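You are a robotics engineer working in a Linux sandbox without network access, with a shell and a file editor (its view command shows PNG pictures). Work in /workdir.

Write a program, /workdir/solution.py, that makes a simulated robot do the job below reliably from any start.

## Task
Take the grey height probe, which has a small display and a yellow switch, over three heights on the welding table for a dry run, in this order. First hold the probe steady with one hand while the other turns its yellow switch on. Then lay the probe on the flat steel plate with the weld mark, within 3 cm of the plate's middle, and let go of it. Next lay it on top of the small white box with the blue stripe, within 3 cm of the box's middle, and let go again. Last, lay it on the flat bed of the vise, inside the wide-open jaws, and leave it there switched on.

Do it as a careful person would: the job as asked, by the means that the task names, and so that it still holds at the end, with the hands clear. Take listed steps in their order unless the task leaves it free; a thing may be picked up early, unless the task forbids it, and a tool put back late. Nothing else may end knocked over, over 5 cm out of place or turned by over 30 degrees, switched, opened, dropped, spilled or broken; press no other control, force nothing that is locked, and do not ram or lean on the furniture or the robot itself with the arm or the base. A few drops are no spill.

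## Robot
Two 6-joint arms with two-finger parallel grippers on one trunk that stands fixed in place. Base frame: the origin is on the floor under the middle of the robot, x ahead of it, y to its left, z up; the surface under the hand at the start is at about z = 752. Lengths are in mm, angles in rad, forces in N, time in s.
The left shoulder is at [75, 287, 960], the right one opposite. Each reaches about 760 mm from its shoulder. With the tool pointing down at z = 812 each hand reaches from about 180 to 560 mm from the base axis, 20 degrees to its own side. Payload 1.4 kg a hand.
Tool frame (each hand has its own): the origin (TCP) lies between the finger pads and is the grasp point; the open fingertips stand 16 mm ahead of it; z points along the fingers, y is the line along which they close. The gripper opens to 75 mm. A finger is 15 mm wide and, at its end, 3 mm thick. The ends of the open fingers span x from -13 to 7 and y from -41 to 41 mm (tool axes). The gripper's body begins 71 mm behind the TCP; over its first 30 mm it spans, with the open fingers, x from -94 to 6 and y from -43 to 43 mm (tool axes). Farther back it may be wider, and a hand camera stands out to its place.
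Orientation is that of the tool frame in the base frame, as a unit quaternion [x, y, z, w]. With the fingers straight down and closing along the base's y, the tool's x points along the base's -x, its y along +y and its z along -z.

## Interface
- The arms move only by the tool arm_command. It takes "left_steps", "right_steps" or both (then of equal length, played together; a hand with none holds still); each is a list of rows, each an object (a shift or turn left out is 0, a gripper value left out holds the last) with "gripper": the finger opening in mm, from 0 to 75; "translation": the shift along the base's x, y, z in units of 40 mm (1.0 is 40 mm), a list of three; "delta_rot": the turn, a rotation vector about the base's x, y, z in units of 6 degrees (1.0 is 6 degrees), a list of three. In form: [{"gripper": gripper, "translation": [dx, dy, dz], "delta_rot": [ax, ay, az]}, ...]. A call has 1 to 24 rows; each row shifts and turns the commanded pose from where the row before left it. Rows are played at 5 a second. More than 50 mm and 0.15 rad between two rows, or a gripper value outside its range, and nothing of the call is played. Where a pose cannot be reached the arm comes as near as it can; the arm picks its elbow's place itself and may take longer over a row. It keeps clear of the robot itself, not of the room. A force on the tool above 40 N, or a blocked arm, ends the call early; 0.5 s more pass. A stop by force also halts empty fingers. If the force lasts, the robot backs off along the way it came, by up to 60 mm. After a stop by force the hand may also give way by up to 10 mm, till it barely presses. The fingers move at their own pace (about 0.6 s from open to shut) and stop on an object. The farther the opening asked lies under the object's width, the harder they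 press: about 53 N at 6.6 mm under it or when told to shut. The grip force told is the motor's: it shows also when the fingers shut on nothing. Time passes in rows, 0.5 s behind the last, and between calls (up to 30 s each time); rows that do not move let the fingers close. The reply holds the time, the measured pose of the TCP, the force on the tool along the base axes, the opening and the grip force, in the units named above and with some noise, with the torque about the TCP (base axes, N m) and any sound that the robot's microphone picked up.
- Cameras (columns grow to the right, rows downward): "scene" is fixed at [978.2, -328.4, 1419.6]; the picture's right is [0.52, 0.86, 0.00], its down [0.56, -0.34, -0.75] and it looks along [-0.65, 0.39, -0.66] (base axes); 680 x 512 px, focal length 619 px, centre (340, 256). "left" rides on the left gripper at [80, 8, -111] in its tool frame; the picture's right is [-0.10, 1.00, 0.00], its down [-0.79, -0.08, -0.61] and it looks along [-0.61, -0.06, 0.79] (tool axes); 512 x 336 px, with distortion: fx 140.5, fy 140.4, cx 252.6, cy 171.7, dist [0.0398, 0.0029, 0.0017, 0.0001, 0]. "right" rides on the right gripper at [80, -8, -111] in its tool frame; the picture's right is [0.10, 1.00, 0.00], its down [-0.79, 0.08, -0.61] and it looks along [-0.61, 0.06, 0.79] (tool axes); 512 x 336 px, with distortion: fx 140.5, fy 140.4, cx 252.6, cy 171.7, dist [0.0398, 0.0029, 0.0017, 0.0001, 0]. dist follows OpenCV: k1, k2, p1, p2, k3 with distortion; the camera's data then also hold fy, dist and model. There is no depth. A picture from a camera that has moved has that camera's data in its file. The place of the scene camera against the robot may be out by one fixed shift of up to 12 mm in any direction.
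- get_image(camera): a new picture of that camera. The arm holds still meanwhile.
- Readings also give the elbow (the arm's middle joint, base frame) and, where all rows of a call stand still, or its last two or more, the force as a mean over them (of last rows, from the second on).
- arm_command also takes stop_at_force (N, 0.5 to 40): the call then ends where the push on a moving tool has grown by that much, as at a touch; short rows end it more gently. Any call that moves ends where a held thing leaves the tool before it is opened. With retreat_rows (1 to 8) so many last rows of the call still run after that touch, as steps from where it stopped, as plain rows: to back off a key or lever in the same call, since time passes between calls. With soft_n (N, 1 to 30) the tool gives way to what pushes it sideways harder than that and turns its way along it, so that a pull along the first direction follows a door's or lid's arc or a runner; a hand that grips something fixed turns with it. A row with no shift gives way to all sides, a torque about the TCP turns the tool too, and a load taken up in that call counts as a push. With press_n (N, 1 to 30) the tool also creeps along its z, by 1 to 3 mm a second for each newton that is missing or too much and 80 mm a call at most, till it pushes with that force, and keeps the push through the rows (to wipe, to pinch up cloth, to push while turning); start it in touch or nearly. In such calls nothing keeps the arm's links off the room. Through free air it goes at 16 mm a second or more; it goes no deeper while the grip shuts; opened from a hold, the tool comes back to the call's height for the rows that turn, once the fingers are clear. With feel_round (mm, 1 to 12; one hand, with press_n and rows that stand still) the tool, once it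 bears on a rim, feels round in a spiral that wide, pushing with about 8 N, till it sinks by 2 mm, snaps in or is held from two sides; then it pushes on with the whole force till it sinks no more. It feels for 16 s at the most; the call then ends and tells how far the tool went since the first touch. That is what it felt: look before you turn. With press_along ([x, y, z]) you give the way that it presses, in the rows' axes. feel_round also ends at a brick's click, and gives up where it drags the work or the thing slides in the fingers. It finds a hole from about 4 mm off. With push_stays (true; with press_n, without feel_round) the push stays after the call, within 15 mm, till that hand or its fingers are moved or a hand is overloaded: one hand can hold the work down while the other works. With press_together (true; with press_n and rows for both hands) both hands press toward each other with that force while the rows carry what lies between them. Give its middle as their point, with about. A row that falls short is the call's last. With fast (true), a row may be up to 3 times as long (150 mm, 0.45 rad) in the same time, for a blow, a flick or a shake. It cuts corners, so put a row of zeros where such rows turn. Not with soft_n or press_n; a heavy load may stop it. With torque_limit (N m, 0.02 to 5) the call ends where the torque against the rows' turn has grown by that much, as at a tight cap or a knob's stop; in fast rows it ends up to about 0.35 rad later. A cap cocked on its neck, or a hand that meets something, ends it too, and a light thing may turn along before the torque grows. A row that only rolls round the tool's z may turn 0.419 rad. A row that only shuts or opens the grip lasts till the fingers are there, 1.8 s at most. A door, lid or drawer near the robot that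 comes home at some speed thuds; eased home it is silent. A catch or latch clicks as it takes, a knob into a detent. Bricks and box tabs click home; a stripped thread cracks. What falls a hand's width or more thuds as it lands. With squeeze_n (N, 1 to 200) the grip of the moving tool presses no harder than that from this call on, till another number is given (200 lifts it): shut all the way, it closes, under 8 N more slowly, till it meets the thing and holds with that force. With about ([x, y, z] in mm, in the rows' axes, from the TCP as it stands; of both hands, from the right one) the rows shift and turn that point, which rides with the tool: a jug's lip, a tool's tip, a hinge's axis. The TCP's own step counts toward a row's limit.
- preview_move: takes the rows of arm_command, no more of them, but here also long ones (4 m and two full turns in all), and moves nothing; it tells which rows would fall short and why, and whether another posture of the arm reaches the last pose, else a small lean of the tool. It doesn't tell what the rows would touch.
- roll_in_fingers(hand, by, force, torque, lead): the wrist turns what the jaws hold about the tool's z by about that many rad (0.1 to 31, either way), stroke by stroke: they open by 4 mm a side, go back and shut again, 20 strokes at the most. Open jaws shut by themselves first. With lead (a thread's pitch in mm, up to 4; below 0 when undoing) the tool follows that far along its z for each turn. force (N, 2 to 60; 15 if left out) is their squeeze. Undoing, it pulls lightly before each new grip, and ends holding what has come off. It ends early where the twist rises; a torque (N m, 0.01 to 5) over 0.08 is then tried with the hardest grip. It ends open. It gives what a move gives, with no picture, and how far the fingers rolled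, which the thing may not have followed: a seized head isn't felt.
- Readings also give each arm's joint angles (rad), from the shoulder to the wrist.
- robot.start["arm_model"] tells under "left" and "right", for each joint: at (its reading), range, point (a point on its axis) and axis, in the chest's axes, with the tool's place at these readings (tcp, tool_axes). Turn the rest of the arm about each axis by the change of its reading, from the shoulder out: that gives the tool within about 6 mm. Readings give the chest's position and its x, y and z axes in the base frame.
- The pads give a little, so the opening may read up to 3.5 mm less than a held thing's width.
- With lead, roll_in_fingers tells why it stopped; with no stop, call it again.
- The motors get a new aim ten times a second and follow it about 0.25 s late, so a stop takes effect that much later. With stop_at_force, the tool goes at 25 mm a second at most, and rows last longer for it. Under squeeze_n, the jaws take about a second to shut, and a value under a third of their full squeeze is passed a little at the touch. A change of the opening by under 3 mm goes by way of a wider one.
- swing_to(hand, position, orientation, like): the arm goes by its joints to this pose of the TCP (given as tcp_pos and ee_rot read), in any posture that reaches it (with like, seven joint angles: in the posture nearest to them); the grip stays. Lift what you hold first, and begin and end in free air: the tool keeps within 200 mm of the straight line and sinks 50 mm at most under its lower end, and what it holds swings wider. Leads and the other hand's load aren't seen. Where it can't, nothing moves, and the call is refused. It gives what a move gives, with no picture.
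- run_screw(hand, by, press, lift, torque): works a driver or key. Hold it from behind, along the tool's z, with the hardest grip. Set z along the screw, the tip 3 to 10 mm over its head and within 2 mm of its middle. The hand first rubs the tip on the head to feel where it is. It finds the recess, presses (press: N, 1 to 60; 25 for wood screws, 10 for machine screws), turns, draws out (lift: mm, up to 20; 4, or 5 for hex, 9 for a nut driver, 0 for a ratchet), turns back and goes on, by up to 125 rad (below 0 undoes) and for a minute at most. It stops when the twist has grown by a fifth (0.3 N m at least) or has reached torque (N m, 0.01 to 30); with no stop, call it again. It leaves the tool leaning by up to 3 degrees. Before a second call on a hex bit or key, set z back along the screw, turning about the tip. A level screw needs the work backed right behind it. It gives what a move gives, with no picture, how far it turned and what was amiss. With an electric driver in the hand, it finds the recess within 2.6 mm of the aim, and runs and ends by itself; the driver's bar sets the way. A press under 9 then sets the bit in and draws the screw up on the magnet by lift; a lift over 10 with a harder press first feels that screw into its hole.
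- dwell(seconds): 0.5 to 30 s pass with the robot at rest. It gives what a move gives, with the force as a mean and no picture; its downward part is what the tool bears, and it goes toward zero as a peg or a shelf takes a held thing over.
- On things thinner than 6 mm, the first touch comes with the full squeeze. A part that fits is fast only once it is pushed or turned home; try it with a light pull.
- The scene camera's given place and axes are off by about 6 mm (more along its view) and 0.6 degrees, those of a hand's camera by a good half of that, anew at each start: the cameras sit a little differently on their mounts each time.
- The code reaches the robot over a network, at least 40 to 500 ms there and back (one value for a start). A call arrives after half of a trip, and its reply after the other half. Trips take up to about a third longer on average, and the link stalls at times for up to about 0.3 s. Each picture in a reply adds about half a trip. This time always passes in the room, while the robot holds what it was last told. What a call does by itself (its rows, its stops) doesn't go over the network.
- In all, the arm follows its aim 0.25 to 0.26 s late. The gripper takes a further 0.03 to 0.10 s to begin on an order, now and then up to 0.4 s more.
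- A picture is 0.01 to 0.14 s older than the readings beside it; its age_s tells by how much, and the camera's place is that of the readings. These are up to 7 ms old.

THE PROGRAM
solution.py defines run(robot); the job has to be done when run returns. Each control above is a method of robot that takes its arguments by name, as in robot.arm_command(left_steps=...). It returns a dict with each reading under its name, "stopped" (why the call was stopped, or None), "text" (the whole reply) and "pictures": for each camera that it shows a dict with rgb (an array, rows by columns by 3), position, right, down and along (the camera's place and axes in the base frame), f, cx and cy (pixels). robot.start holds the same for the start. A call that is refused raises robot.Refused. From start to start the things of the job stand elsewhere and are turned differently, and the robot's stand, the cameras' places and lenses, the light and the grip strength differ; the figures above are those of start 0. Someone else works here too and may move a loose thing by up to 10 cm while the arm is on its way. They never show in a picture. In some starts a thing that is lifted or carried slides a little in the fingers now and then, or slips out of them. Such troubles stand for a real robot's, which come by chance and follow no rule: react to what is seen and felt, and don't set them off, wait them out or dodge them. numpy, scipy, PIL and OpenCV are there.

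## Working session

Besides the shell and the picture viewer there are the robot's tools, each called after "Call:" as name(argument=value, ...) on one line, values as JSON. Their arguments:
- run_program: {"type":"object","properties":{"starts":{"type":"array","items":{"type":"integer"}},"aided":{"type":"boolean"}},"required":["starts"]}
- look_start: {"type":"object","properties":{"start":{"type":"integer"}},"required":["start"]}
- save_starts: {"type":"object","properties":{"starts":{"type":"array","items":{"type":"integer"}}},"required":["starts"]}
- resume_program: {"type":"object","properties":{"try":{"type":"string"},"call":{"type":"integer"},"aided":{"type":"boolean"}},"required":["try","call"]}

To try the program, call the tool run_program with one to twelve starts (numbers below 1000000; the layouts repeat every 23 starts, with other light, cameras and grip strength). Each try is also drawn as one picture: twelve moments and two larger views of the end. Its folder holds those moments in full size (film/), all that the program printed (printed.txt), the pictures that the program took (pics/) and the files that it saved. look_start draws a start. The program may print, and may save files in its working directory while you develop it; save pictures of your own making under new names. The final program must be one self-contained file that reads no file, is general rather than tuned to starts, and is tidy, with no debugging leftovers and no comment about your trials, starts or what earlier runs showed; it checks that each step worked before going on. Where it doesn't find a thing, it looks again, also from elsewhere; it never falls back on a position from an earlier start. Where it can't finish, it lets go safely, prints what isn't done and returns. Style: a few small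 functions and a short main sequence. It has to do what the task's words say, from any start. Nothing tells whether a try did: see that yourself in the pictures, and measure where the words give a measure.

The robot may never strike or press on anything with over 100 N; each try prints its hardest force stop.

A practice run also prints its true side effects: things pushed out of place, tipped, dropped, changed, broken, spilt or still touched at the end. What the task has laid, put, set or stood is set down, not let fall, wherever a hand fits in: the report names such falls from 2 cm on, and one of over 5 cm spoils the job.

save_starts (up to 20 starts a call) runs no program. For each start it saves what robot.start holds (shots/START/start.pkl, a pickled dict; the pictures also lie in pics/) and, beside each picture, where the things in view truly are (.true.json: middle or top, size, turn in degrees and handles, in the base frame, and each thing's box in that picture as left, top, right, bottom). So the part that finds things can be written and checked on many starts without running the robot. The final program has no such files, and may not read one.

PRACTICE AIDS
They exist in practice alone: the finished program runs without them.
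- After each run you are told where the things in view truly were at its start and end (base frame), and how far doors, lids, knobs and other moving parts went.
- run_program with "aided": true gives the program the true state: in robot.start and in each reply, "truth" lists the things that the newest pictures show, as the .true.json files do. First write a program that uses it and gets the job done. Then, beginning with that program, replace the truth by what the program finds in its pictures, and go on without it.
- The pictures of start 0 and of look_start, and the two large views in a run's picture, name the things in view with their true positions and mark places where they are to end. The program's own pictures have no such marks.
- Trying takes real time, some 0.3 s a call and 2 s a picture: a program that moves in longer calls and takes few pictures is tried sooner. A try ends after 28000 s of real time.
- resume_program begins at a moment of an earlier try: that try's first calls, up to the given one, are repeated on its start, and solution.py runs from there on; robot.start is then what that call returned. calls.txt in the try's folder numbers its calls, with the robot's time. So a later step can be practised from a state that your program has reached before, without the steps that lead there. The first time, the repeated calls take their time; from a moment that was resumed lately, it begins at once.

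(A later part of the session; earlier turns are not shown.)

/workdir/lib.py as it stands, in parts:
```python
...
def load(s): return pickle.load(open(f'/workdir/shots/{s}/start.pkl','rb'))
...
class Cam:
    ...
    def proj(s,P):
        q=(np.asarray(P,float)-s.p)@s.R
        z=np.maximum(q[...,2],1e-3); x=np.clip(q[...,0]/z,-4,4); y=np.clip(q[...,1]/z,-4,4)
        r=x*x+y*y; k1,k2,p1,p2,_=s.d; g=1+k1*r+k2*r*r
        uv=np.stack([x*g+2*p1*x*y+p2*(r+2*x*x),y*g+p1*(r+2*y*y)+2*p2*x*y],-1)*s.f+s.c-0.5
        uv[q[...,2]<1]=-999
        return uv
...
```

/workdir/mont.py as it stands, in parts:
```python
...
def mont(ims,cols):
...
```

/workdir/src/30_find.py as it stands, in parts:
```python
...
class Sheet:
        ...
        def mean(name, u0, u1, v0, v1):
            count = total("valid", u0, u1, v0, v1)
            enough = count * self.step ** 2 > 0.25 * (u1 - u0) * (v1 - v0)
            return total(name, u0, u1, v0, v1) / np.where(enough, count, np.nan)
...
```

View /workdir/tmp/a.png

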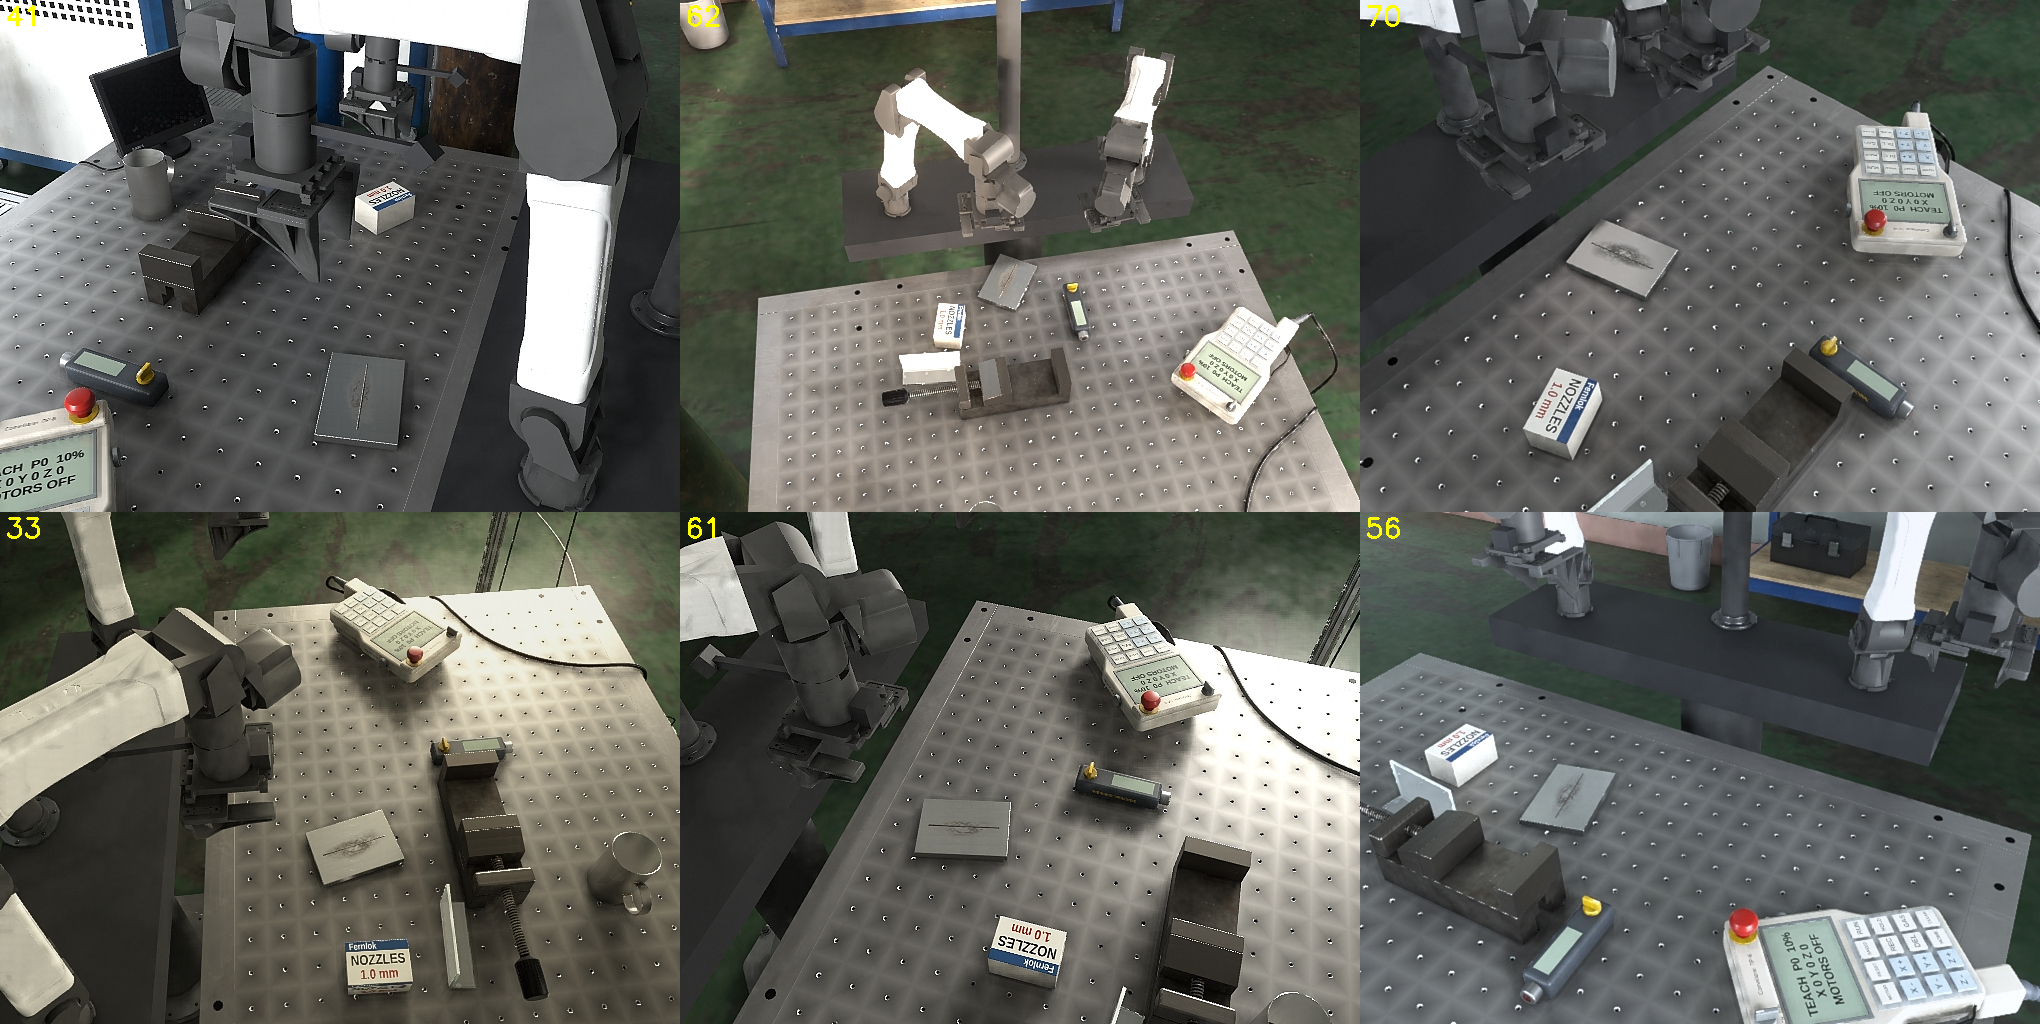

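```bash
cd /workdir; python3 -c "
from lib import *; from mont import *
ims=[]
for h in ['left','right']:
  for ss in ([8],[22],range(100)):
    A=[]
    for s in ss:
        d=load(s); c=Cam(d['pictures'][h]); p=np.array(d[h+'_tcp_pos']); R=Rot.from_quat(d[h+'_ee_rot']).as_matrix()
        Y,Z=np.meshgrid(np.arange(-80,80,.25),np.arange(30,-85,-.25))
        uv=c.proj(np.stack([np.full_like(Y,6),Y,Z],-1)@R.T+p).astype(np.float32)
        A.append(cv2.remap(c.rgb,uv[...,0],uv[...,1],cv2.INTER_CUBIC))
    i=(255*(np.mean(A,0)[:,:,::-1]/255.)**.6).astype(np.uint8).copy()
    for y in range(-70,80,10):
        for z in range(-80,30,10): cv2.circle(i,(int((y+80)*4),int((30-z)*4)),1,(0,0,255) if y and z else (0,255,255),-1)
    ims.append(i)
cv2.imwrite('tmp/a.png',mont(ims,3))
"
```

```text
(no output)
```

View /workdir/tmp/a.png

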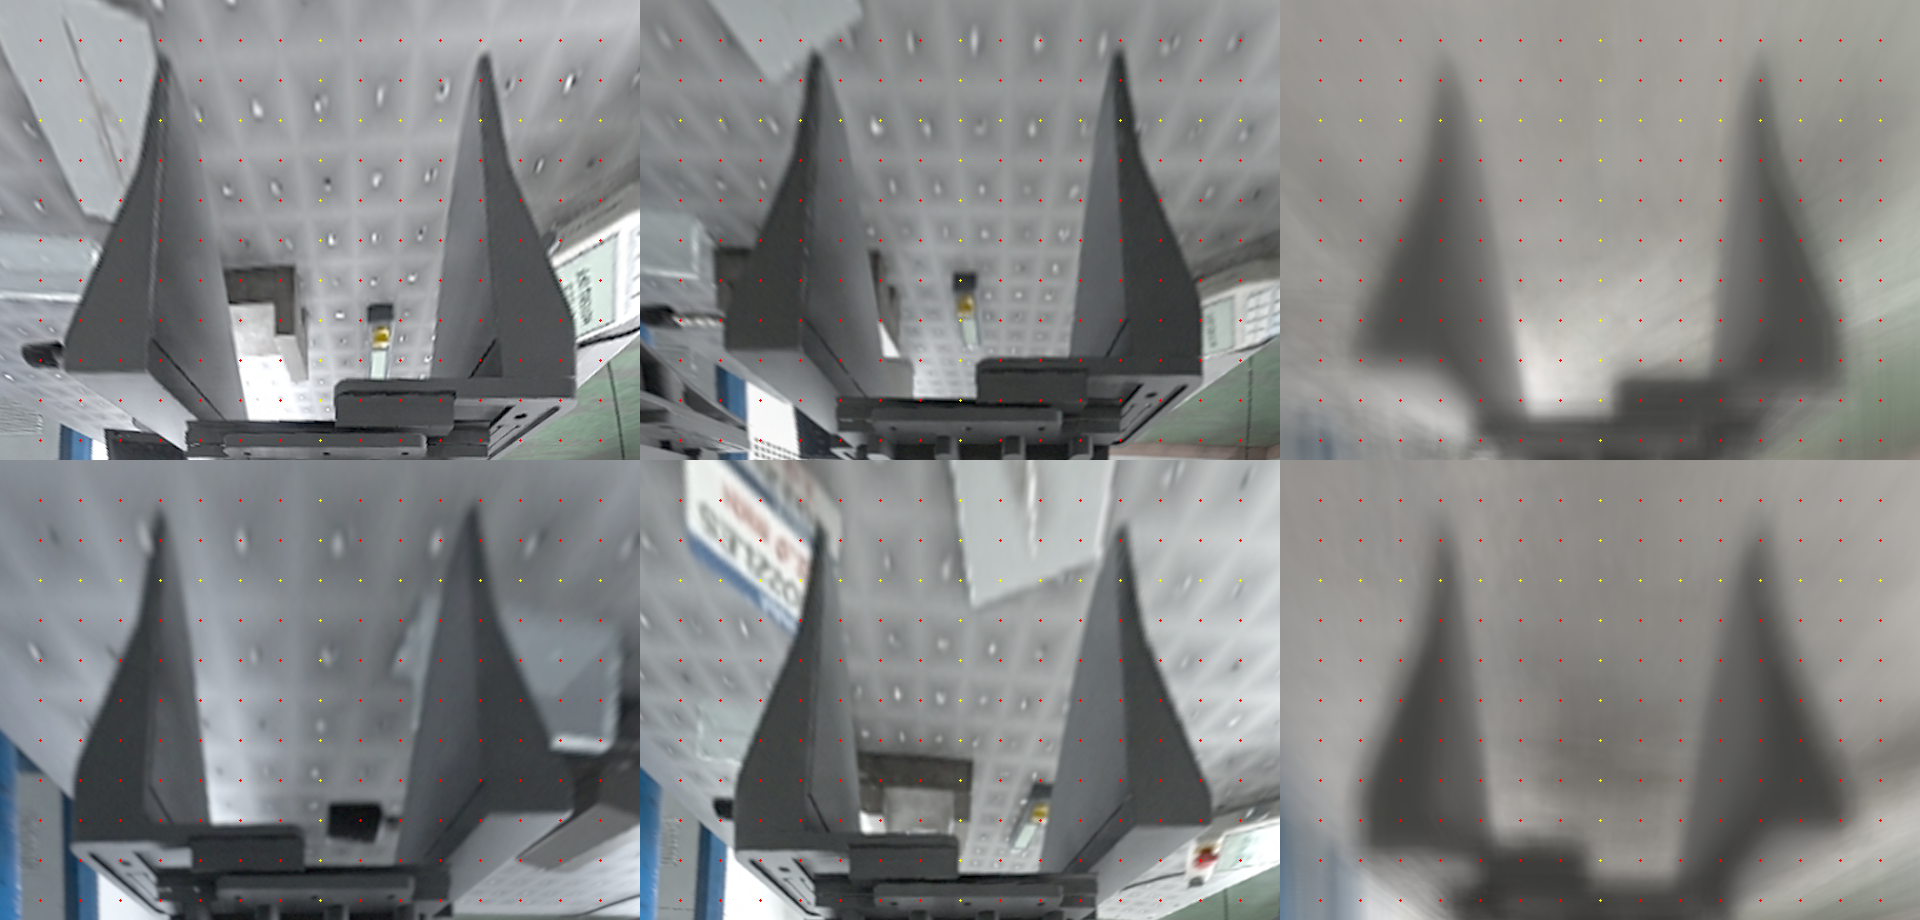

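```bash
cd /workdir; ls -la . src runs tmp | head -120; cat src/10_head.py src/20_cam.py
```

```text
.:
total 72
drwxr-xr-x   8 agent agent 4096 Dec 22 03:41 .
drwxr-xr-x  22 root  root  4096 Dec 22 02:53 ..
-rw-r--r--   1 agent agent 2769 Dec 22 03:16 arr.py
-rw-r--r--   1 agent agent 1474 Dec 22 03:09 exp_common.py
-rw-r--r--   1 agent agent 1742 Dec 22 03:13 grid.py
-rw-r--r--   1 agent agent 1829 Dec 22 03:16 handgeo.py
-rw-r--r--   1 agent agent 3091 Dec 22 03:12 lib.py
-rw-r--r--   1 agent agent  348 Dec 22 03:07 mont.py
drwxr-xr-x   2 agent agent 4096 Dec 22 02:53 pics
-rw-r--r--   1 agent agent  588 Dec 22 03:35 reg.py
drwxr-xr-x   3 agent agent 4096 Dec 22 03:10 runs
drwxr-xr-x 102 agent agent 4096 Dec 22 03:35 shots
-rw-r--r--   1 agent agent 2539 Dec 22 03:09 solution.py
drwxr-xr-x   2 agent agent 4096 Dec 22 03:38 src
drwxr-xr-x   3 agent agent 4096 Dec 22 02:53 start0
-rw-r--r--   1 agent agent  474 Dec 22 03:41 summ.py
-rw-r--r--   1 agent agent 1269 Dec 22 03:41 t_find.py
drwxr-xr-x   2 agent agent 4096 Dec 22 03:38 tmp

runs:
total 12
drwxr-xr-x 3 agent agent 4096 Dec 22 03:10 .
drwxr-xr-x 8 agent agent 4096 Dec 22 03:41 ..
drwxr-xr-x 4 agent agent 4096 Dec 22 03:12 003_start4

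src:
total 28
drwxr-xr-x 2 agent agent 4096 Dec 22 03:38 .
drwxr-xr-x 8 agent agent 4096 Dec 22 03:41 ..
-rw-r--r-- 1 agent agent 1140 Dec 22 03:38 10_head.py
-rw-r--r-- 1 agent agent 4294 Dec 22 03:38 20_cam.py
-rw-r--r-- 1 agent agent 6492 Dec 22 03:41 30_find.py

tmp:
total 116068
drwxr-xr-x 2 agent agent    4096 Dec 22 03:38 .
drwxr-xr-x 8 agent agent    4096 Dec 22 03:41 ..
-rw-r--r-- 1 agent agent 1756363 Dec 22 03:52 a.png
-rw-r--r-- 1 agent agent  313019 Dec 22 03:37 b.png
-rw-r--r-- 1 agent agent    5157 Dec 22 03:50 f1.txt
-rw-r--r-- 1 agent agent    5176 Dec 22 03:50 f2.txt
-rw-r--r-- 1 agent agent 2964216 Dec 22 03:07 m0.png
-rw-r--r-- 1 agent agent 3008339 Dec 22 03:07 m1.png
-rw-r--r-- 1 agent agent 3037087 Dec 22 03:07 m2.png
-rw-r--r-- 1 agent agent 2881083 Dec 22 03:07 m3.png
-rw-r--r-- 1 agent agent 1045084 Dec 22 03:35 reg0.pkl
-rw-r--r-- 1 agent agent 1045084 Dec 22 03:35 reg1.pkl
-rw-r--r-- 1 agent agent 1045084 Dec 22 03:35 reg10.pkl
-rw-r--r-- 1 agent agent 1045084 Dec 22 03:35 reg11.pkl
-rw-r--r-- 1 agent agent 1045084 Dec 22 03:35 reg12.pkl
-rw-r--r-- 1 agent agent 1045084 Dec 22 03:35 reg13.pkl
-rw-r--r-- 1 agent agent 1045084 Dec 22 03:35 reg14.pkl
-rw-r--r-- 1 agent agent 1045084 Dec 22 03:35 reg15.pkl
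-rw-r--r-- 1 agent agent 1045084 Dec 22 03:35 reg16.pkl
-rw-r--r-- 1 agent agent 1045084 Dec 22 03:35 reg17.pkl
-rw-r--r-- 1 agent agent 1045084 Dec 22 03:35 reg18.pkl
-rw-r--r-- 1 agent agent 1045084 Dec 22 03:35 reg19.pkl
-rw-r--r-- 1 agent agent 1045084 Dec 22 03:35 reg2.pkl
-rw-r--r-- 1 agent agent 1045084 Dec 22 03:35 reg20.pkl
-rw-r--r-- 1 agent agent 1045084 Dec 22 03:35 reg21.pkl
-rw-r--r-- 1 agent agent 1045084 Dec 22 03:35 reg22.pkl
-rw-r--r-- 1 agent agent 1045084 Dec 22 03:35 reg23.pkl
-rw-r--r-- 1 agent agent 1045084 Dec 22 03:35 reg24.pkl
-rw-r--r-- 1 agent agent 1045084 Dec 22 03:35 reg25.pkl
-rw-r--r-- 1 agent agent 1045084 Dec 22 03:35 reg26.pkl
-rw-r--r-- 1 agent agent 1045084 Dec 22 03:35 reg27.pkl
-rw-r--r-- 1 agent agent 1045084 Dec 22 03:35 reg28.pkl
-rw-r--r-- 1 agent agent 1045084 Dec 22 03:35 reg29.pkl
-rw-r--r-- 1 agent agent 1045084 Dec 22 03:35 reg3.pkl
-rw-r--r-- 1 agent agent 1045084 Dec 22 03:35 reg30.pkl
-rw-r--r-- 1 agent agent 1045084 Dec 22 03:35 reg31.pkl
-rw-r--r-- 1 agent agent 1045084 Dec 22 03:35 reg32.pkl
-rw-r--r-- 1 agent agent 1045084 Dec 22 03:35 reg33.pkl
-rw-r--r-- 1 agent agent 1045084 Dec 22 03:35 reg34.pkl
-rw-r--r-- 1 agent agent 1045084 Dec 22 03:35 reg35.pkl
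-rw-r--r-- 1 agent agent 1045084 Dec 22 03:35 reg36.pkl
-rw-r--r-- 1 agent agent 1045084 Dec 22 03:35 reg37.pkl
-rw-r--r-- 1 agent agent 1045084 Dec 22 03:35 reg38.pkl
-rw-r--r-- 1 agent agent 1045084 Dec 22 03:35 reg39.pkl
-rw-r--r-- 1 agent agent 1045084 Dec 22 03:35 reg4.pkl
-rw-r--r-- 1 agent agent 1045084 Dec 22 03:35 reg40.pkl
-rw-r--r-- 1 agent agent 1045084 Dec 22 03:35 reg41.pkl
-rw-r--r-- 1 agent agent 1045084 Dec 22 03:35 reg42.pkl
-rw-r--r-- 1 agent agent 1045084 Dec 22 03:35 reg43.pkl
-rw-r--r-- 1 agent agent 1045084 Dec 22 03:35 reg44.pkl
-rw-r--r-- 1 agent agent 1045084 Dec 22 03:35 reg45.pkl
-rw-r--r-- 1 agent agent 1045084 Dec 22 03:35 reg46.pkl
-rw-r--r-- 1 agent agent 1045084 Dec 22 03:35 reg47.pkl
-rw-r--r-- 1 agent agent 1045084 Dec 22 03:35 reg48.pkl
-rw-r--r-- 1 agent agent 1045084 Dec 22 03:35 reg49.pkl
-rw-r--r-- 1 agent agent 1045084 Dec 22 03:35 reg5.pkl
-rw-r--r-- 1 agent agent 1045084 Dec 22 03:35 reg50.pkl
-rw-r--r-- 1 agent agent 1045084 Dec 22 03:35 reg51.pkl
-rw-r--r-- 1 agent agent 1045084 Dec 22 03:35 reg52.pkl
-rw-r--r-- 1 agent agent 1045084 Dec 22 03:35 reg53.pkl
-rw-r--r-- 1 agent agent 1045084 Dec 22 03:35 reg54.pkl
-rw-r--r-- 1 agent agent 1045084 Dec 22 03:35 reg55.pkl
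-rw-r--r-- 1 agent agent 1045084 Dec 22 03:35 reg56.pkl
-rw-r--r-- 1 agent agent 1045084 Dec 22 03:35 reg57.pkl
-rw-r--r-- 1 agent agent 1045084 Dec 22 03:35 reg58.pkl
-rw-r--r-- 1 agent agent 1045084 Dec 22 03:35 reg59.pkl
-rw-r--r-- 1 agent agent 1045084 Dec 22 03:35 reg6.pkl
-rw-r--r-- 1 agent agent 1045084 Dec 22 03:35 reg60.pkl
-rw-r--r-- 1 agent agent 1045084 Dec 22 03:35 reg61.pkl
-rw-r--r-- 1 agent agent 1045084 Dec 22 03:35 reg62.pkl
-rw-r--r-- 1 agent agent 1045084 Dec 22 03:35 reg63.pkl
-rw-r--r-- 1 agent agent 1045084 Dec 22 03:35 reg64.pkl
-rw-r--r-- 1 agent agent 1045084 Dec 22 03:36 reg65.pkl
-rw-r--r-- 1 agent agent 1045084 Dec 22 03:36 reg66.pkl
-rw-r--r-- 1 agent agent 1045084 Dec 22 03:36 reg67.pkl
-rw-r--r-- 1 agent agent 1045084 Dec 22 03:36 reg68.pkl
-rw-r--r-- 1 agent agent 1045084 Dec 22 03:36 reg69.pkl
-rw-r--r-- 1 agent agent 1045084 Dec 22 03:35 reg7.pkl
-rw-r--r-- 1 agent agent 1045084 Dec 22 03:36 reg70.pkl
-rw-r--r-- 1 agent agent 1045084 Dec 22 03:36 reg71.pkl
-rw-r--r-- 1 agent agent 1045084 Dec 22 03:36 reg72.pkl
-rw-r--r-- 1 agent agent 1045084 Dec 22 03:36 reg73.pkl
-rw-r--r-- 1 agent agent 1045084 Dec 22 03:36 reg74.pkl
"""Switch the height probe on, then lay it on the plate, on the box and in the vise.

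Lengths are in mm and angles in rad. Every picture is registered on the table's
hole grid, which also tells where each hand truly is.
"""
import copy
import itertools
from collections import namedtuple

import cv2
import numpy as np
from scipy.optimize import least_squares
from scipy.spatial.transform import Rotation

DEG = np.pi / 180
UP = np.array([0.0, 0.0, 1.0])
TABLE, PITCH = 752.0, 50.0
PLATE_TOP, BOX_TOP, BED_TOP, JAW_TOP = TABLE + 12, TABLE + 50, TABLE + 50, TABLE + 90
PROBE_HEIGHT, PROBE_WIDTH = 30.0, 40.0
KNOB_AT, BLADE_HEIGHT, KNOB_TRAVEL = -55.5, 18.0, 60 * DEG

Thing = namedtuple("Thing", "pos yaw score")


class Trouble(Exception):
    """A step could not be done."""


def turn(vector):
    return Rotation.from_rotvec(vector).as_matrix()


def angle_between(new, old):
    return Rotation.from_matrix(new @ np.swapaxes(old, -1, -2)).as_rotvec()


def heading(yaw):
    return np.stack([np.cos(yaw), np.sin(yaw), np.zeros_like(yaw)], -1)


def wrap(value, period=2 * np.pi):
    return (value + period / 2) % period - period / 2


# ---------------------------------------------------------------- cameras

class Camera:
    """One picture with the pose and lens it was taken with."""

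    def __init__(self, picture):
        self.rgb = np.ascontiguousarray(picture["rgb"])
        self.clear = np.ones(self.rgb.shape[:2], np.uint8)
        self.pos = np.array(picture["position"], float)
        self.axes = Rotation.from_matrix(np.array([picture[k] for k in ("right", "down", "along")]).T).as_matrix()
        self.focal = np.array([picture["f"], picture.get("fy", picture["f"])])
        self.centre = np.array([picture["cx"], picture["cy"]]) - 0.5
        self.dist = np.array(picture.get("dist", np.zeros(5)), float)

    def moved(self, rotation, shift):
        other = copy.copy(self)
        other.axes, other.pos = rotation @ self.axes, self.pos + shift
        return other

    def project(self, points):
        local = (points - self.pos) @ self.axes
        x, y = np.moveaxis(np.clip(local[..., :2] / np.maximum(local[..., 2:], 1e-6), -4, 4), -1, 0)
        k1, k2, p1, p2, _ = self.dist
        r2 = x * x + y * y
        gain = 1 + k1 * r2 + k2 * r2 * r2 + 2 * p1 * y + 2 * p2 * x
        return np.stack([x * gain + p2 * r2, y * gain + p1 * r2], -1) * self.focal + self.centre

    def rays(self, pixels):
        flat = ((pixels - self.centre) / self.focal).reshape(-1, 1, 2)
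        flat = cv2.undistortPointsIter(flat, np.eye(3), self.dist, None, None, (3, 30, 1e-8))[:, 0]
        return np.c_[flat, np.ones(len(flat))] @ self.axes.T

    def from_above(self, centre, half, step):
        """The picture laid onto the level plane through centre (rows along x), and where it is valid."""
        line = np.arange(-half, half + 1) * step
        points = np.stack(np.broadcast_arrays(line[:, None], line[None], 0.0), -1) + centre
        where = self.project(points).astype(np.float32)
        return (cv2.remap(self.rgb, where, None, cv2.INTER_LINEAR, borderMode=cv2.BORDER_REPLICATE),
                cv2.remap(self.clear, where, None, cv2.INTER_NEAREST))


def spot_holes(camera, centre, radius, step=1.25):
    """Table points that look like holes: small spots of contrast in a quiet ring."""
    half = int(radius / step)
    rgb, valid = camera.from_above(np.r_[centre[:2], TABLE], half, step)
    grey = cv2.cvtColor(rgb, cv2.COLOR_RGB2GRAY)
    level = cv2.medianBlur(grey, 13).astype(np.float32)
    contrast = np.abs(grey - level) / (level + 25)
    spot = cv2.GaussianBlur(contrast, (0, 0), 2.6 / step)
    ring = (np.abs(np.hypot(*np.mgrid[-12:13, -12:13]) * step - 12) < 3).astype(np.float32)
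    quiet = spot > np.maximum(0.025, 4 * cv2.filter2D(contrast, -1, ring / ring.sum()))
    found = quiet & (spot == cv2.dilate(spot, np.ones((17, 17)))) & (cv2.erode(valid, np.ones((7, 7))) > 0)
    return np.c_[(np.argwhere(found) - half) * step + centre[:2], np.full(found.sum(), TABLE)]


def fit_grid(camera, spots, angle, height):
    """Turn and raise the camera till the spots form the table's grid. Gives the camera and its holes, or None."""
    if len(spots) < 12:
        return None
    rays = spots - camera.pos
    steps = np.linspace(-angle, angle, 11)
    tries = np.array(list(itertools.product(steps, repeat=3)))
    turned = np.einsum("kij,nj->kni", turn(tries), rays)
    lifts = np.linspace(-height, height, 7)
    drop = (camera.pos[2] + lifts - TABLE)[:, None, None, None]
    waves = np.exp(2j * np.pi / PITCH * drop * turned[..., :2] / -turned[..., 2:]).sum(2)
    lift, k = np.unravel_index(np.abs(waves).sum(2).argmax(), waves.shape[:2])
    fit = np.r_[tries[k], lifts[lift], np.angle(waves[lift, k]) * PITCH / (2 * np.pi)]

    def on_table(x):
        ray = rays @ turn(x[:3]).T
        return ray[:, :2] / -ray[:, 2:] * (camera.pos[2] + x[3] - TABLE)

    for limit in (8, 5, 3.5):
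        miss = wrap(on_table(fit) - fit[4:], PITCH)
        good, nodes = np.hypot(*miss.T) < limit, on_table(fit) - fit[4:] - miss
        if good.sum() < max(12, 0.3 * len(spots)):
            return None
        fit = least_squares(lambda x: (on_table(x) - x[4:] - nodes)[good].ravel(), fit,
                            loss="soft_l1", x_scale=[0.01] * 3 + [1] * 3).x
    holes = nodes[good] + fit[4:] + camera.pos[:2]
    return camera.moved(turn(fit[:3]), fit[3] * UP), holes
```

```bash
cd /workdir; cat src/30_find.py; cat lib.py; cat exp_common.py; cat solution.py | tail -80
```

```text
# ---------------------------------------------------------------- finding things

class Sheet:
    """A picture seen from above in a thing's own axes (u ahead, v to its left), for all shifts at once."""

    def __init__(self, camera, centre, reach, size, step):
        self.camera, self.centre, self.step = camera, centre, step
        self.shifts = int(reach / step)
        self.half = self.shifts + int(size / step) + 2
        self.planes = {}

    def cues(self, height, yaw):
        """Maps of brightness, colours and edges on the level plane this far above the centre."""
        if height not in self.planes:
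            rgb, valid = self.camera.from_above(self.centre + height * UP, self.half, self.step)
            red, green, blue = cv2.split(np.log(cv2.GaussianBlur(rgb.astype(np.float32), (0, 0), 1 / self.step) + 12))
            self.planes[height] = cv2.merge([(red + green + blue) / 3, red - green, green - blue, valid.astype(np.float32)])
        spin = cv2.getRotationMatrix2D((self.half, self.half), -yaw / DEG, 1)
        light, red, yellow, valid = cv2.split(cv2.warpAffine(self.planes[height], spin, (2 * self.half + 1,) * 2))
        du, dv = (1 - 0.02 / (0.02 + np.abs(slope)) for slope in np.gradient(light, self.step))
        return dict(light=light, red=red, yellow=yellow, across=du - dv / 2, along=dv - du / 2, rough=du + dv,
                    valid=valid > 0.99)

    def means(self, height, yaw):
        """A function that gives the mean of a cue over a rectangle (nan where that is mostly hidden)."""
        cues = self.cues(height, yaw)
        sums = {"valid": cv2.integral(cues["valid"].astype(np.uint8))}

        def total(name, u0, u1, v0, v1):
            if name not in sums:
                sums[name] = cv2.integral(cues[name] * cues["valid"])
            first = self.half - self.shifts + np.round(np.array([u0, u1, v0, v1]) / self.step).astype(int) + [0, 1, 0, 1]
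            a, b, c, d = (slice(k, k + 2 * self.shifts + 1) for k in first)
            return sums[name][b, d] - sums[name][a, d] - sums[name][b, c] + sums[name][a, c]

        def mean(name, u0, u1, v0, v1):
            count = total("valid", u0, u1, v0, v1)
            enough = count * self.step ** 2 > 0.25 * (u1 - u0) * (v1 - v0)
            return total(name, u0, u1, v0, v1) / np.where(enough, count, np.nan)
        return mean


def evidence(value, full):
    """A cue as a vote from -1 to 1; what is hidden does not vote."""
    return np.nan_to_num(np.tanh(value / full))


def agreement(votes, other_votes):
    """High only where both kinds of cue are there."""
    return np.sqrt(np.maximum(np.mean(votes, 0), 0) * np.maximum(np.mean(other_votes, 0), 0))


def rate_probe(sheet, yaw):
    """A pale display on a dark top, and a yellow knob behind it."""
    top, knob = sheet.means(0, yaw), sheet.means(6, yaw)
    rims = [top("light", -17, 46, 7, 10) - top("light", -17, 46, 12, 15),
            top("light", -17, 46, -10, -7) - top("light", -17, 46, -15, -12),
            top("light", -17.5, -14.5, -9, 9) - top("light", -22.5, -19.5, -9, 9),
            top("light", 43.5, 46.5, -9, 9) - top("light", 48.5, 51.5, -9, 9)]
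    yellow = knob("yellow", KNOB_AT - 8, KNOB_AT + 8, -8, 8) - top("yellow", -34, -24, -14, 14)
    return agreement([evidence(rim, 0.7) for rim in rims], [evidence(yellow, 0.5)])


def rate_plate(sheet, yaw):
    """A smooth rectangle with a weld line down its middle."""
    top = sheet.means(0, yaw)
    lines = [top("along", -66, 66, v - 2, v + 2) for v in (-50, 50)] + [top("along", -52, 52, -2, 2)]
    lines += [top("across", u - 2, u + 2, -46, 46) for u in (-70, 70)]
    rough = np.fmax(top("rough", -62, 62, 22, 42), top("rough", -62, 62, -42, -22))
    return sum(evidence(line, 0.25) for line in lines) / 5 - evidence(rough, 2)


def rate_box(sheet, yaw):
    """A white label with a blue stripe along one side and a red line of text."""
    top = sheet.means(0, yaw)

    def blue(*area):
        return -top("yellow", *area) - top("red", *area)
    stripe = [blue(0, 44, 18, 29) - blue(0, 44, 3, 14), blue(-44, 0, 18, 29) - blue(-44, 0, 3, 14),
              blue(36, 44, 18, 29) - blue(46, 54, 18, 29), blue(0, 44, 24, 29) - blue(0, 44, 31, 36),
              top("light", -42, 42, -29, -24) - top("light", 0, 44, 18, 29)]
    text = top("red", -26, 26, -22, -11) - np.fmax(top("red", -26, 26, -3, 10), top("red", -26, 26, -29, -25))
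    return agreement([evidence(cue, 0.4) for cue in stripe], [evidence(text, 0.08)])


def rate_vise(sheet, yaw):
    """The edges of two jaws, a dark bed between them and a screw behind; u runs toward the fixed jaw."""
    bed, screw, top = (sheet.means(height, yaw) for height in (0, 19, JAW_TOP - BED_TOP))
    lines = [top("across", u - 2, u + 2, -40, 40) for u in (74, 48.5, -51.5, -74, -138.5, -160.5)]
    lines += [top("along", u0, u1, v - 2, v + 2) for u0, u1 in ((51, 72), (-72, -53)) for v in (-43.5, 43.5)]
    lines += [bed("along", -45, 45, v - 2, v + 2) for v in (-43.5, 43.5)]
    dark = np.fmax(bed("light", -45, 45, 50, 70), bed("light", -45, 45, -70, -50)) - bed("light", -35, 35, -35, 35)
    thread = screw("rough", -215, -180, -8, 8) - np.fmin(screw("rough", -215, -180, 14, 30), screw("rough", -215, -180, -30, -14))
    return np.mean([evidence(cue, 0.3) for cue in lines + [dark, dark, thread, thread]], 0)


# How each thing is rated, how far it extends from its middle, and the least score that counts.
KINDS = {"probe": (rate_probe, 70, 0.5), "plate": (rate_plate, 90, 0.45),
         "box": (rate_box, 66, 0.5), "vise": (rate_vise, 218, 0.5)}


def best_match(camera, kind, centre, reach, yaws, step):
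    rate, size, _ = KINDS[kind]
    sheet = Sheet(camera, centre, reach, size, step)
    best = Thing(centre, 0.0, -np.inf)
    for yaw in yaws:
        score = rate(sheet, yaw)
        if score.max() > best.score:
            u, v = (np.array(np.unravel_index(score.argmax(), score.shape)) - sheet.shifts) * step
            best = Thing(centre + u * heading(yaw) + v * heading(yaw + np.pi / 2), wrap(yaw), score.max())
    return best


def match(camera, kind, centre, reach, yaw=0.0, yaw_reach=np.pi):
    """Where a thing's top is, within reach of centre and at its height, or None."""
    rough = best_match(camera, kind, centre, reach, yaw + np.arange(-yaw_reach, yaw_reach, 5 * DEG), 2.0)
    fine = best_match(camera, kind, rough.pos, 5, rough.yaw + np.arange(-4, 4.1, 0.5) * DEG, 0.5)
    return fine if fine.score > KINDS[kind][2] else None


import numpy as np, cv2, json, pickle
from scipy.spatial.transform import Rotation as Rot
from scipy.optimize import least_squares
np.set_printoptions(precision=2,suppress=True,linewidth=200)
def load(s): return pickle.load(open(f'/workdir/shots/{s}/start.pkl','rb'))
def truth(s):
    T={}
    for c in ['left','right','scene']:
        for t in json.load(open(f'/workdir/shots/{s}/pics/000_{c}.true.json'))['things']:
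            T[t['name']]=t
    return T
def rv(v): return cv2.Rodrigues(np.asarray(v,float))[0]
def Rz(a): return rv([0,0,a])
def Ry(a): return rv([0,a,0])
def Rx(a): return rv([a,0,0])
DOWN=np.diag([-1.,1,-1])
def tool(yaw,tilt): return Rz(yaw)@Ry(-tilt)@DOWN
class Arm:
    def __init__(s,start,hand):
        m=start['arm_model'][hand]; k=[0,1,3,4,5,6]
        s.at=np.array(m['at'])[k]; s.rng=np.array(m['range'])[k]
        s.pt=np.array(m['point'])[k]+start['chest position']; s.ax=np.array(m['axis'])[k]
        s.ax/=np.linalg.norm(s.ax,axis=1)[:,None]
        s.tcp=np.array(m['tcp'])+start['chest position']; s.R=np.array(m['tool_axes']).T
    def fk(s,q):
        R=np.eye(3); t=np.zeros(3); P=[];A=[];F=[]
        for i in range(6):
            P.append(R@s.pt[i]+t); A.append(R@s.ax[i])
            r=rv(s.ax[i]*(q[i]-s.at[i]))
            t=t+R@(s.pt[i]-r@s.pt[i]); R=R@r; F.append((R,t))
        return R@s.tcp+t,R@s.R,np.array(P),np.array(A)
    def ik(s,p,R,q=None):
        q=s.at.copy() if q is None else q.copy()
        for it in range(60):
            pp,RR,P,A=s.fk(q)
            e=np.r_[p-pp,200*cv2.Rodrigues(R@RR.T)[0].ravel()]
            if np.linalg.norm(e)<0.3: break
            J=np.vstack([np.cross(A,pp-P).T,200*A.T])
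            d=np.linalg.solve(J.T@J+100*np.eye(6),J.T@e)
            q=np.clip(q+d*min(1,0.4/np.abs(d).max()),s.rng[:,0],s.rng[:,1])
        return q,np.linalg.norm(e)
class Cam:
    def __init__(s,p):
        s.rgb=p['rgb']; s.p=np.array(p['position'],float)
        u,_,vt=np.linalg.svd(np.array([p['right'],p['down'],p['along']],float).T); s.R=u@vt
        s.f=np.array([p['f'],p.get('fy',p['f'])]); s.c=np.array([p['cx'],p['cy']]); s.d=np.array(p.get('dist',np.zeros(5)),float)
    def proj(s,P):
        q=(np.asarray(P,float)-s.p)@s.R
        z=np.maximum(q[...,2],1e-3); x=np.clip(q[...,0]/z,-4,4); y=np.clip(q[...,1]/z,-4,4)
        r=x*x+y*y; k1,k2,p1,p2,_=s.d; g=1+k1*r+k2*r*r
        uv=np.stack([x*g+2*p1*x*y+p2*(r+2*x*x),y*g+p1*(r+2*y*y)+2*p2*x*y],-1)*s.f+s.c-0.5
        uv[q[...,2]<1]=-999
        return uv
    def ray(s,uv):
        K=np.array([[s.f[0],0,s.c[0]-.5],[0,s.f[1],s.c[1]-.5],[0,0,1]])
        n=cv2.undistortPointsIter(np.asarray(uv,float).reshape(-1,1,2),K,s.d,None,None,(3,30,1e-8)).reshape(-1,2)
        return np.c_[n,np.ones(len(n))]@s.R.T
    def onz(s,uv,z):
        r=s.ray(uv); return s.p+r*((z-s.p[2])/r[:,2])[:,None]
    def top(s,z,x0,x1,y0,y1,res=1.):
        X,Y=np.meshgrid(np.arange(x0,x1,res),np.arange(y0,y1,res),indexing='ij')
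        uv=s.proj(np.stack([X,Y,np.full_like(X,z)],-1)).astype(np.float32)
        return cv2.remap(s.rgb,uv[...,0],uv[...,1],cv2.INTER_CUBIC)
import numpy as np, cv2, pickle
from scipy.spatial.transform import Rotation as Rot
np.set_printoptions(precision=1,suppress=True,linewidth=200)
def rv(v): return cv2.Rodrigues(np.asarray(v,float))[0]
def lg(R): return Rot.from_matrix(R).as_rotvec()
def tool(yaw,tilt): return rv([0,0,yaw])@rv([0,-tilt,0])@np.diag([-1.,1,-1])
LOG=[]
class H:
    def __init__(s,robot,h):
        s.r=robot;s.h=h;s.last=robot.start
        s.cp,s.cR=s.pose()
    def pose(s): return np.array(s.last[s.h+'_tcp_pos']),Rot.from_quat(s.last[s.h+'_ee_rot']).as_matrix()
    def go(s,p,R,g=None,step=30,tag='',hold=0,**kw):
        d=np.asarray(p,float)-s.cp; w=lg(R@s.cR.T)
        n=int(np.ceil(max(np.linalg.norm(d)/step,np.linalg.norm(w)/0.12,1)))
        row={'translation':list(d/n/40),'delta_rot':list(w/n/np.radians(6))}
        if g is not None: row['gripper']=g
        rows=[row]*n+[{}]*hold
        while rows:
            s.last=s.r.arm_command(**{s.h+'_steps':rows[:24]},**kw); rows=rows[24:]
        s.cp=np.asarray(p,float);s.cR=R
        s.rep(tag)
    def rep(s,tag=''):
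        pp,RR=s.pose()
        print(tag,s.h,'t',s.last['time'],'cmd',s.cp,'err',pp-s.cp,np.degrees(lg(RR@s.cR.T)),'F',s.last[s.h+'_force'],'op',s.last[s.h+'_opening'],s.last[s.h+'_finger_force'],s.last['stopped'],list(s.last['pictures']))
    def pic(s,c=None,tag=''):
        r=s.r.get_image(camera=c or s.h); LOG.append((tag,c or s.h,r,s.last)); return r
def save(): pickle.dump(LOG,open('log.pkl','wb'))
import numpy as np, cv2, pickle
from scipy.spatial.transform import Rotation as Rot
np.set_printoptions(precision=1,suppress=True,linewidth=200)
def rv(v): return cv2.Rodrigues(np.asarray(v,float))[0]
def lg(R): return Rot.from_matrix(R).as_rotvec()
def tool(yaw,tilt): return rv([0,0,yaw])@rv([0,-tilt,0])@np.diag([-1.,1,-1])
LOG=[]
class H:
    def __init__(s,robot,h):
        s.r=robot;s.h=h;s.last=robot.start
        s.cp,s.cR=s.pose()
    def pose(s): return np.array(s.last[s.h+'_tcp_pos']),Rot.from_quat(s.last[s.h+'_ee_rot']).as_matrix()
    def go(s,p,R,g=None,step=30,tag='',hold=0,**kw):
        d=np.asarray(p,float)-s.cp; w=lg(R@s.cR.T)
        n=int(np.ceil(max(np.linalg.norm(d)/step,np.linalg.norm(w)/0.12,1)))
        row={'translation':list(d/n/40),'delta_rot':list(w/n/np.radians(6))}
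        if g is not None: row['gripper']=g
        rows=[row]*n+[{}]*hold
        while rows:
            s.last=s.r.arm_command(**{s.h+'_steps':rows[:24]},**kw); rows=rows[24:]
        s.cp=np.asarray(p,float);s.cR=R
        s.rep(tag)
    def rep(s,tag=''):
        pp,RR=s.pose()
        print(tag,s.h,'t',s.last['time'],'cmd',s.cp,'err',pp-s.cp,np.degrees(lg(RR@s.cR.T)),'F',s.last[s.h+'_force'],'op',s.last[s.h+'_opening'],s.last[s.h+'_finger_force'],s.last['stopped'],list(s.last['pictures']))
    def pic(s,c=None,tag=''):
        r=s.r.get_image(camera=c or s.h); LOG.append((tag,c or s.h,r,s.last)); return r
def save(): pickle.dump(LOG,open('log.pkl','wb'))
def run(robot):
    L=H(robot,'left'); R=H(robot,'right')
    rad=np.radians
    L.go([400,200,950],tool(0,0),tag='a'); print(L.last['text']); r=L.pic(); print(r['text'], r.keys())
    for k in range(3): L.go(L.cp,L.cR,tag='still')
    L.last=robot.dwell(seconds=2); L.rep('dwell')
    for p,y,t in [([400,200,880],0,0),([400,200,830],0,0),([400,200,880],0,0),([450,200,880],0,0),([400,200,880],0,0),([400,150,880],0,0),([400,200,880],0,0),([400,200,880],0,30),([400,200,880],0,0),([400,200,880],-40,0),([400,200,880],0,0),([610,135,900],0,35),([610,135,860],0,35),([610,135,830],0,35),([610,135,900],0,35),([350,100,880],-30,10)]:
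        L.go(p,tool(rad(y),rad(t)),tag=f'{y} {t}'); L.pic()
    L.pic('scene')
    L.go(L.cp,L.cR,g=0,hold=4); L.pic()
    L.go(L.cp,L.cR,g=30,hold=4); L.pic()
    L.go([300,300,950],tool(0,0),g=75)
    for p,y,t in [([350,-50,950],0,0),([350,-50,880],0,0),([350,-50,880],40,0),([350,-50,880],80,0),([550,-41,920],0,25),([550,-41,880],0,25)]:
        R.go(p,tool(rad(y),rad(t)),tag=f'{y} {t}'); R.pic()
    R.pic('scene')
    save()
```

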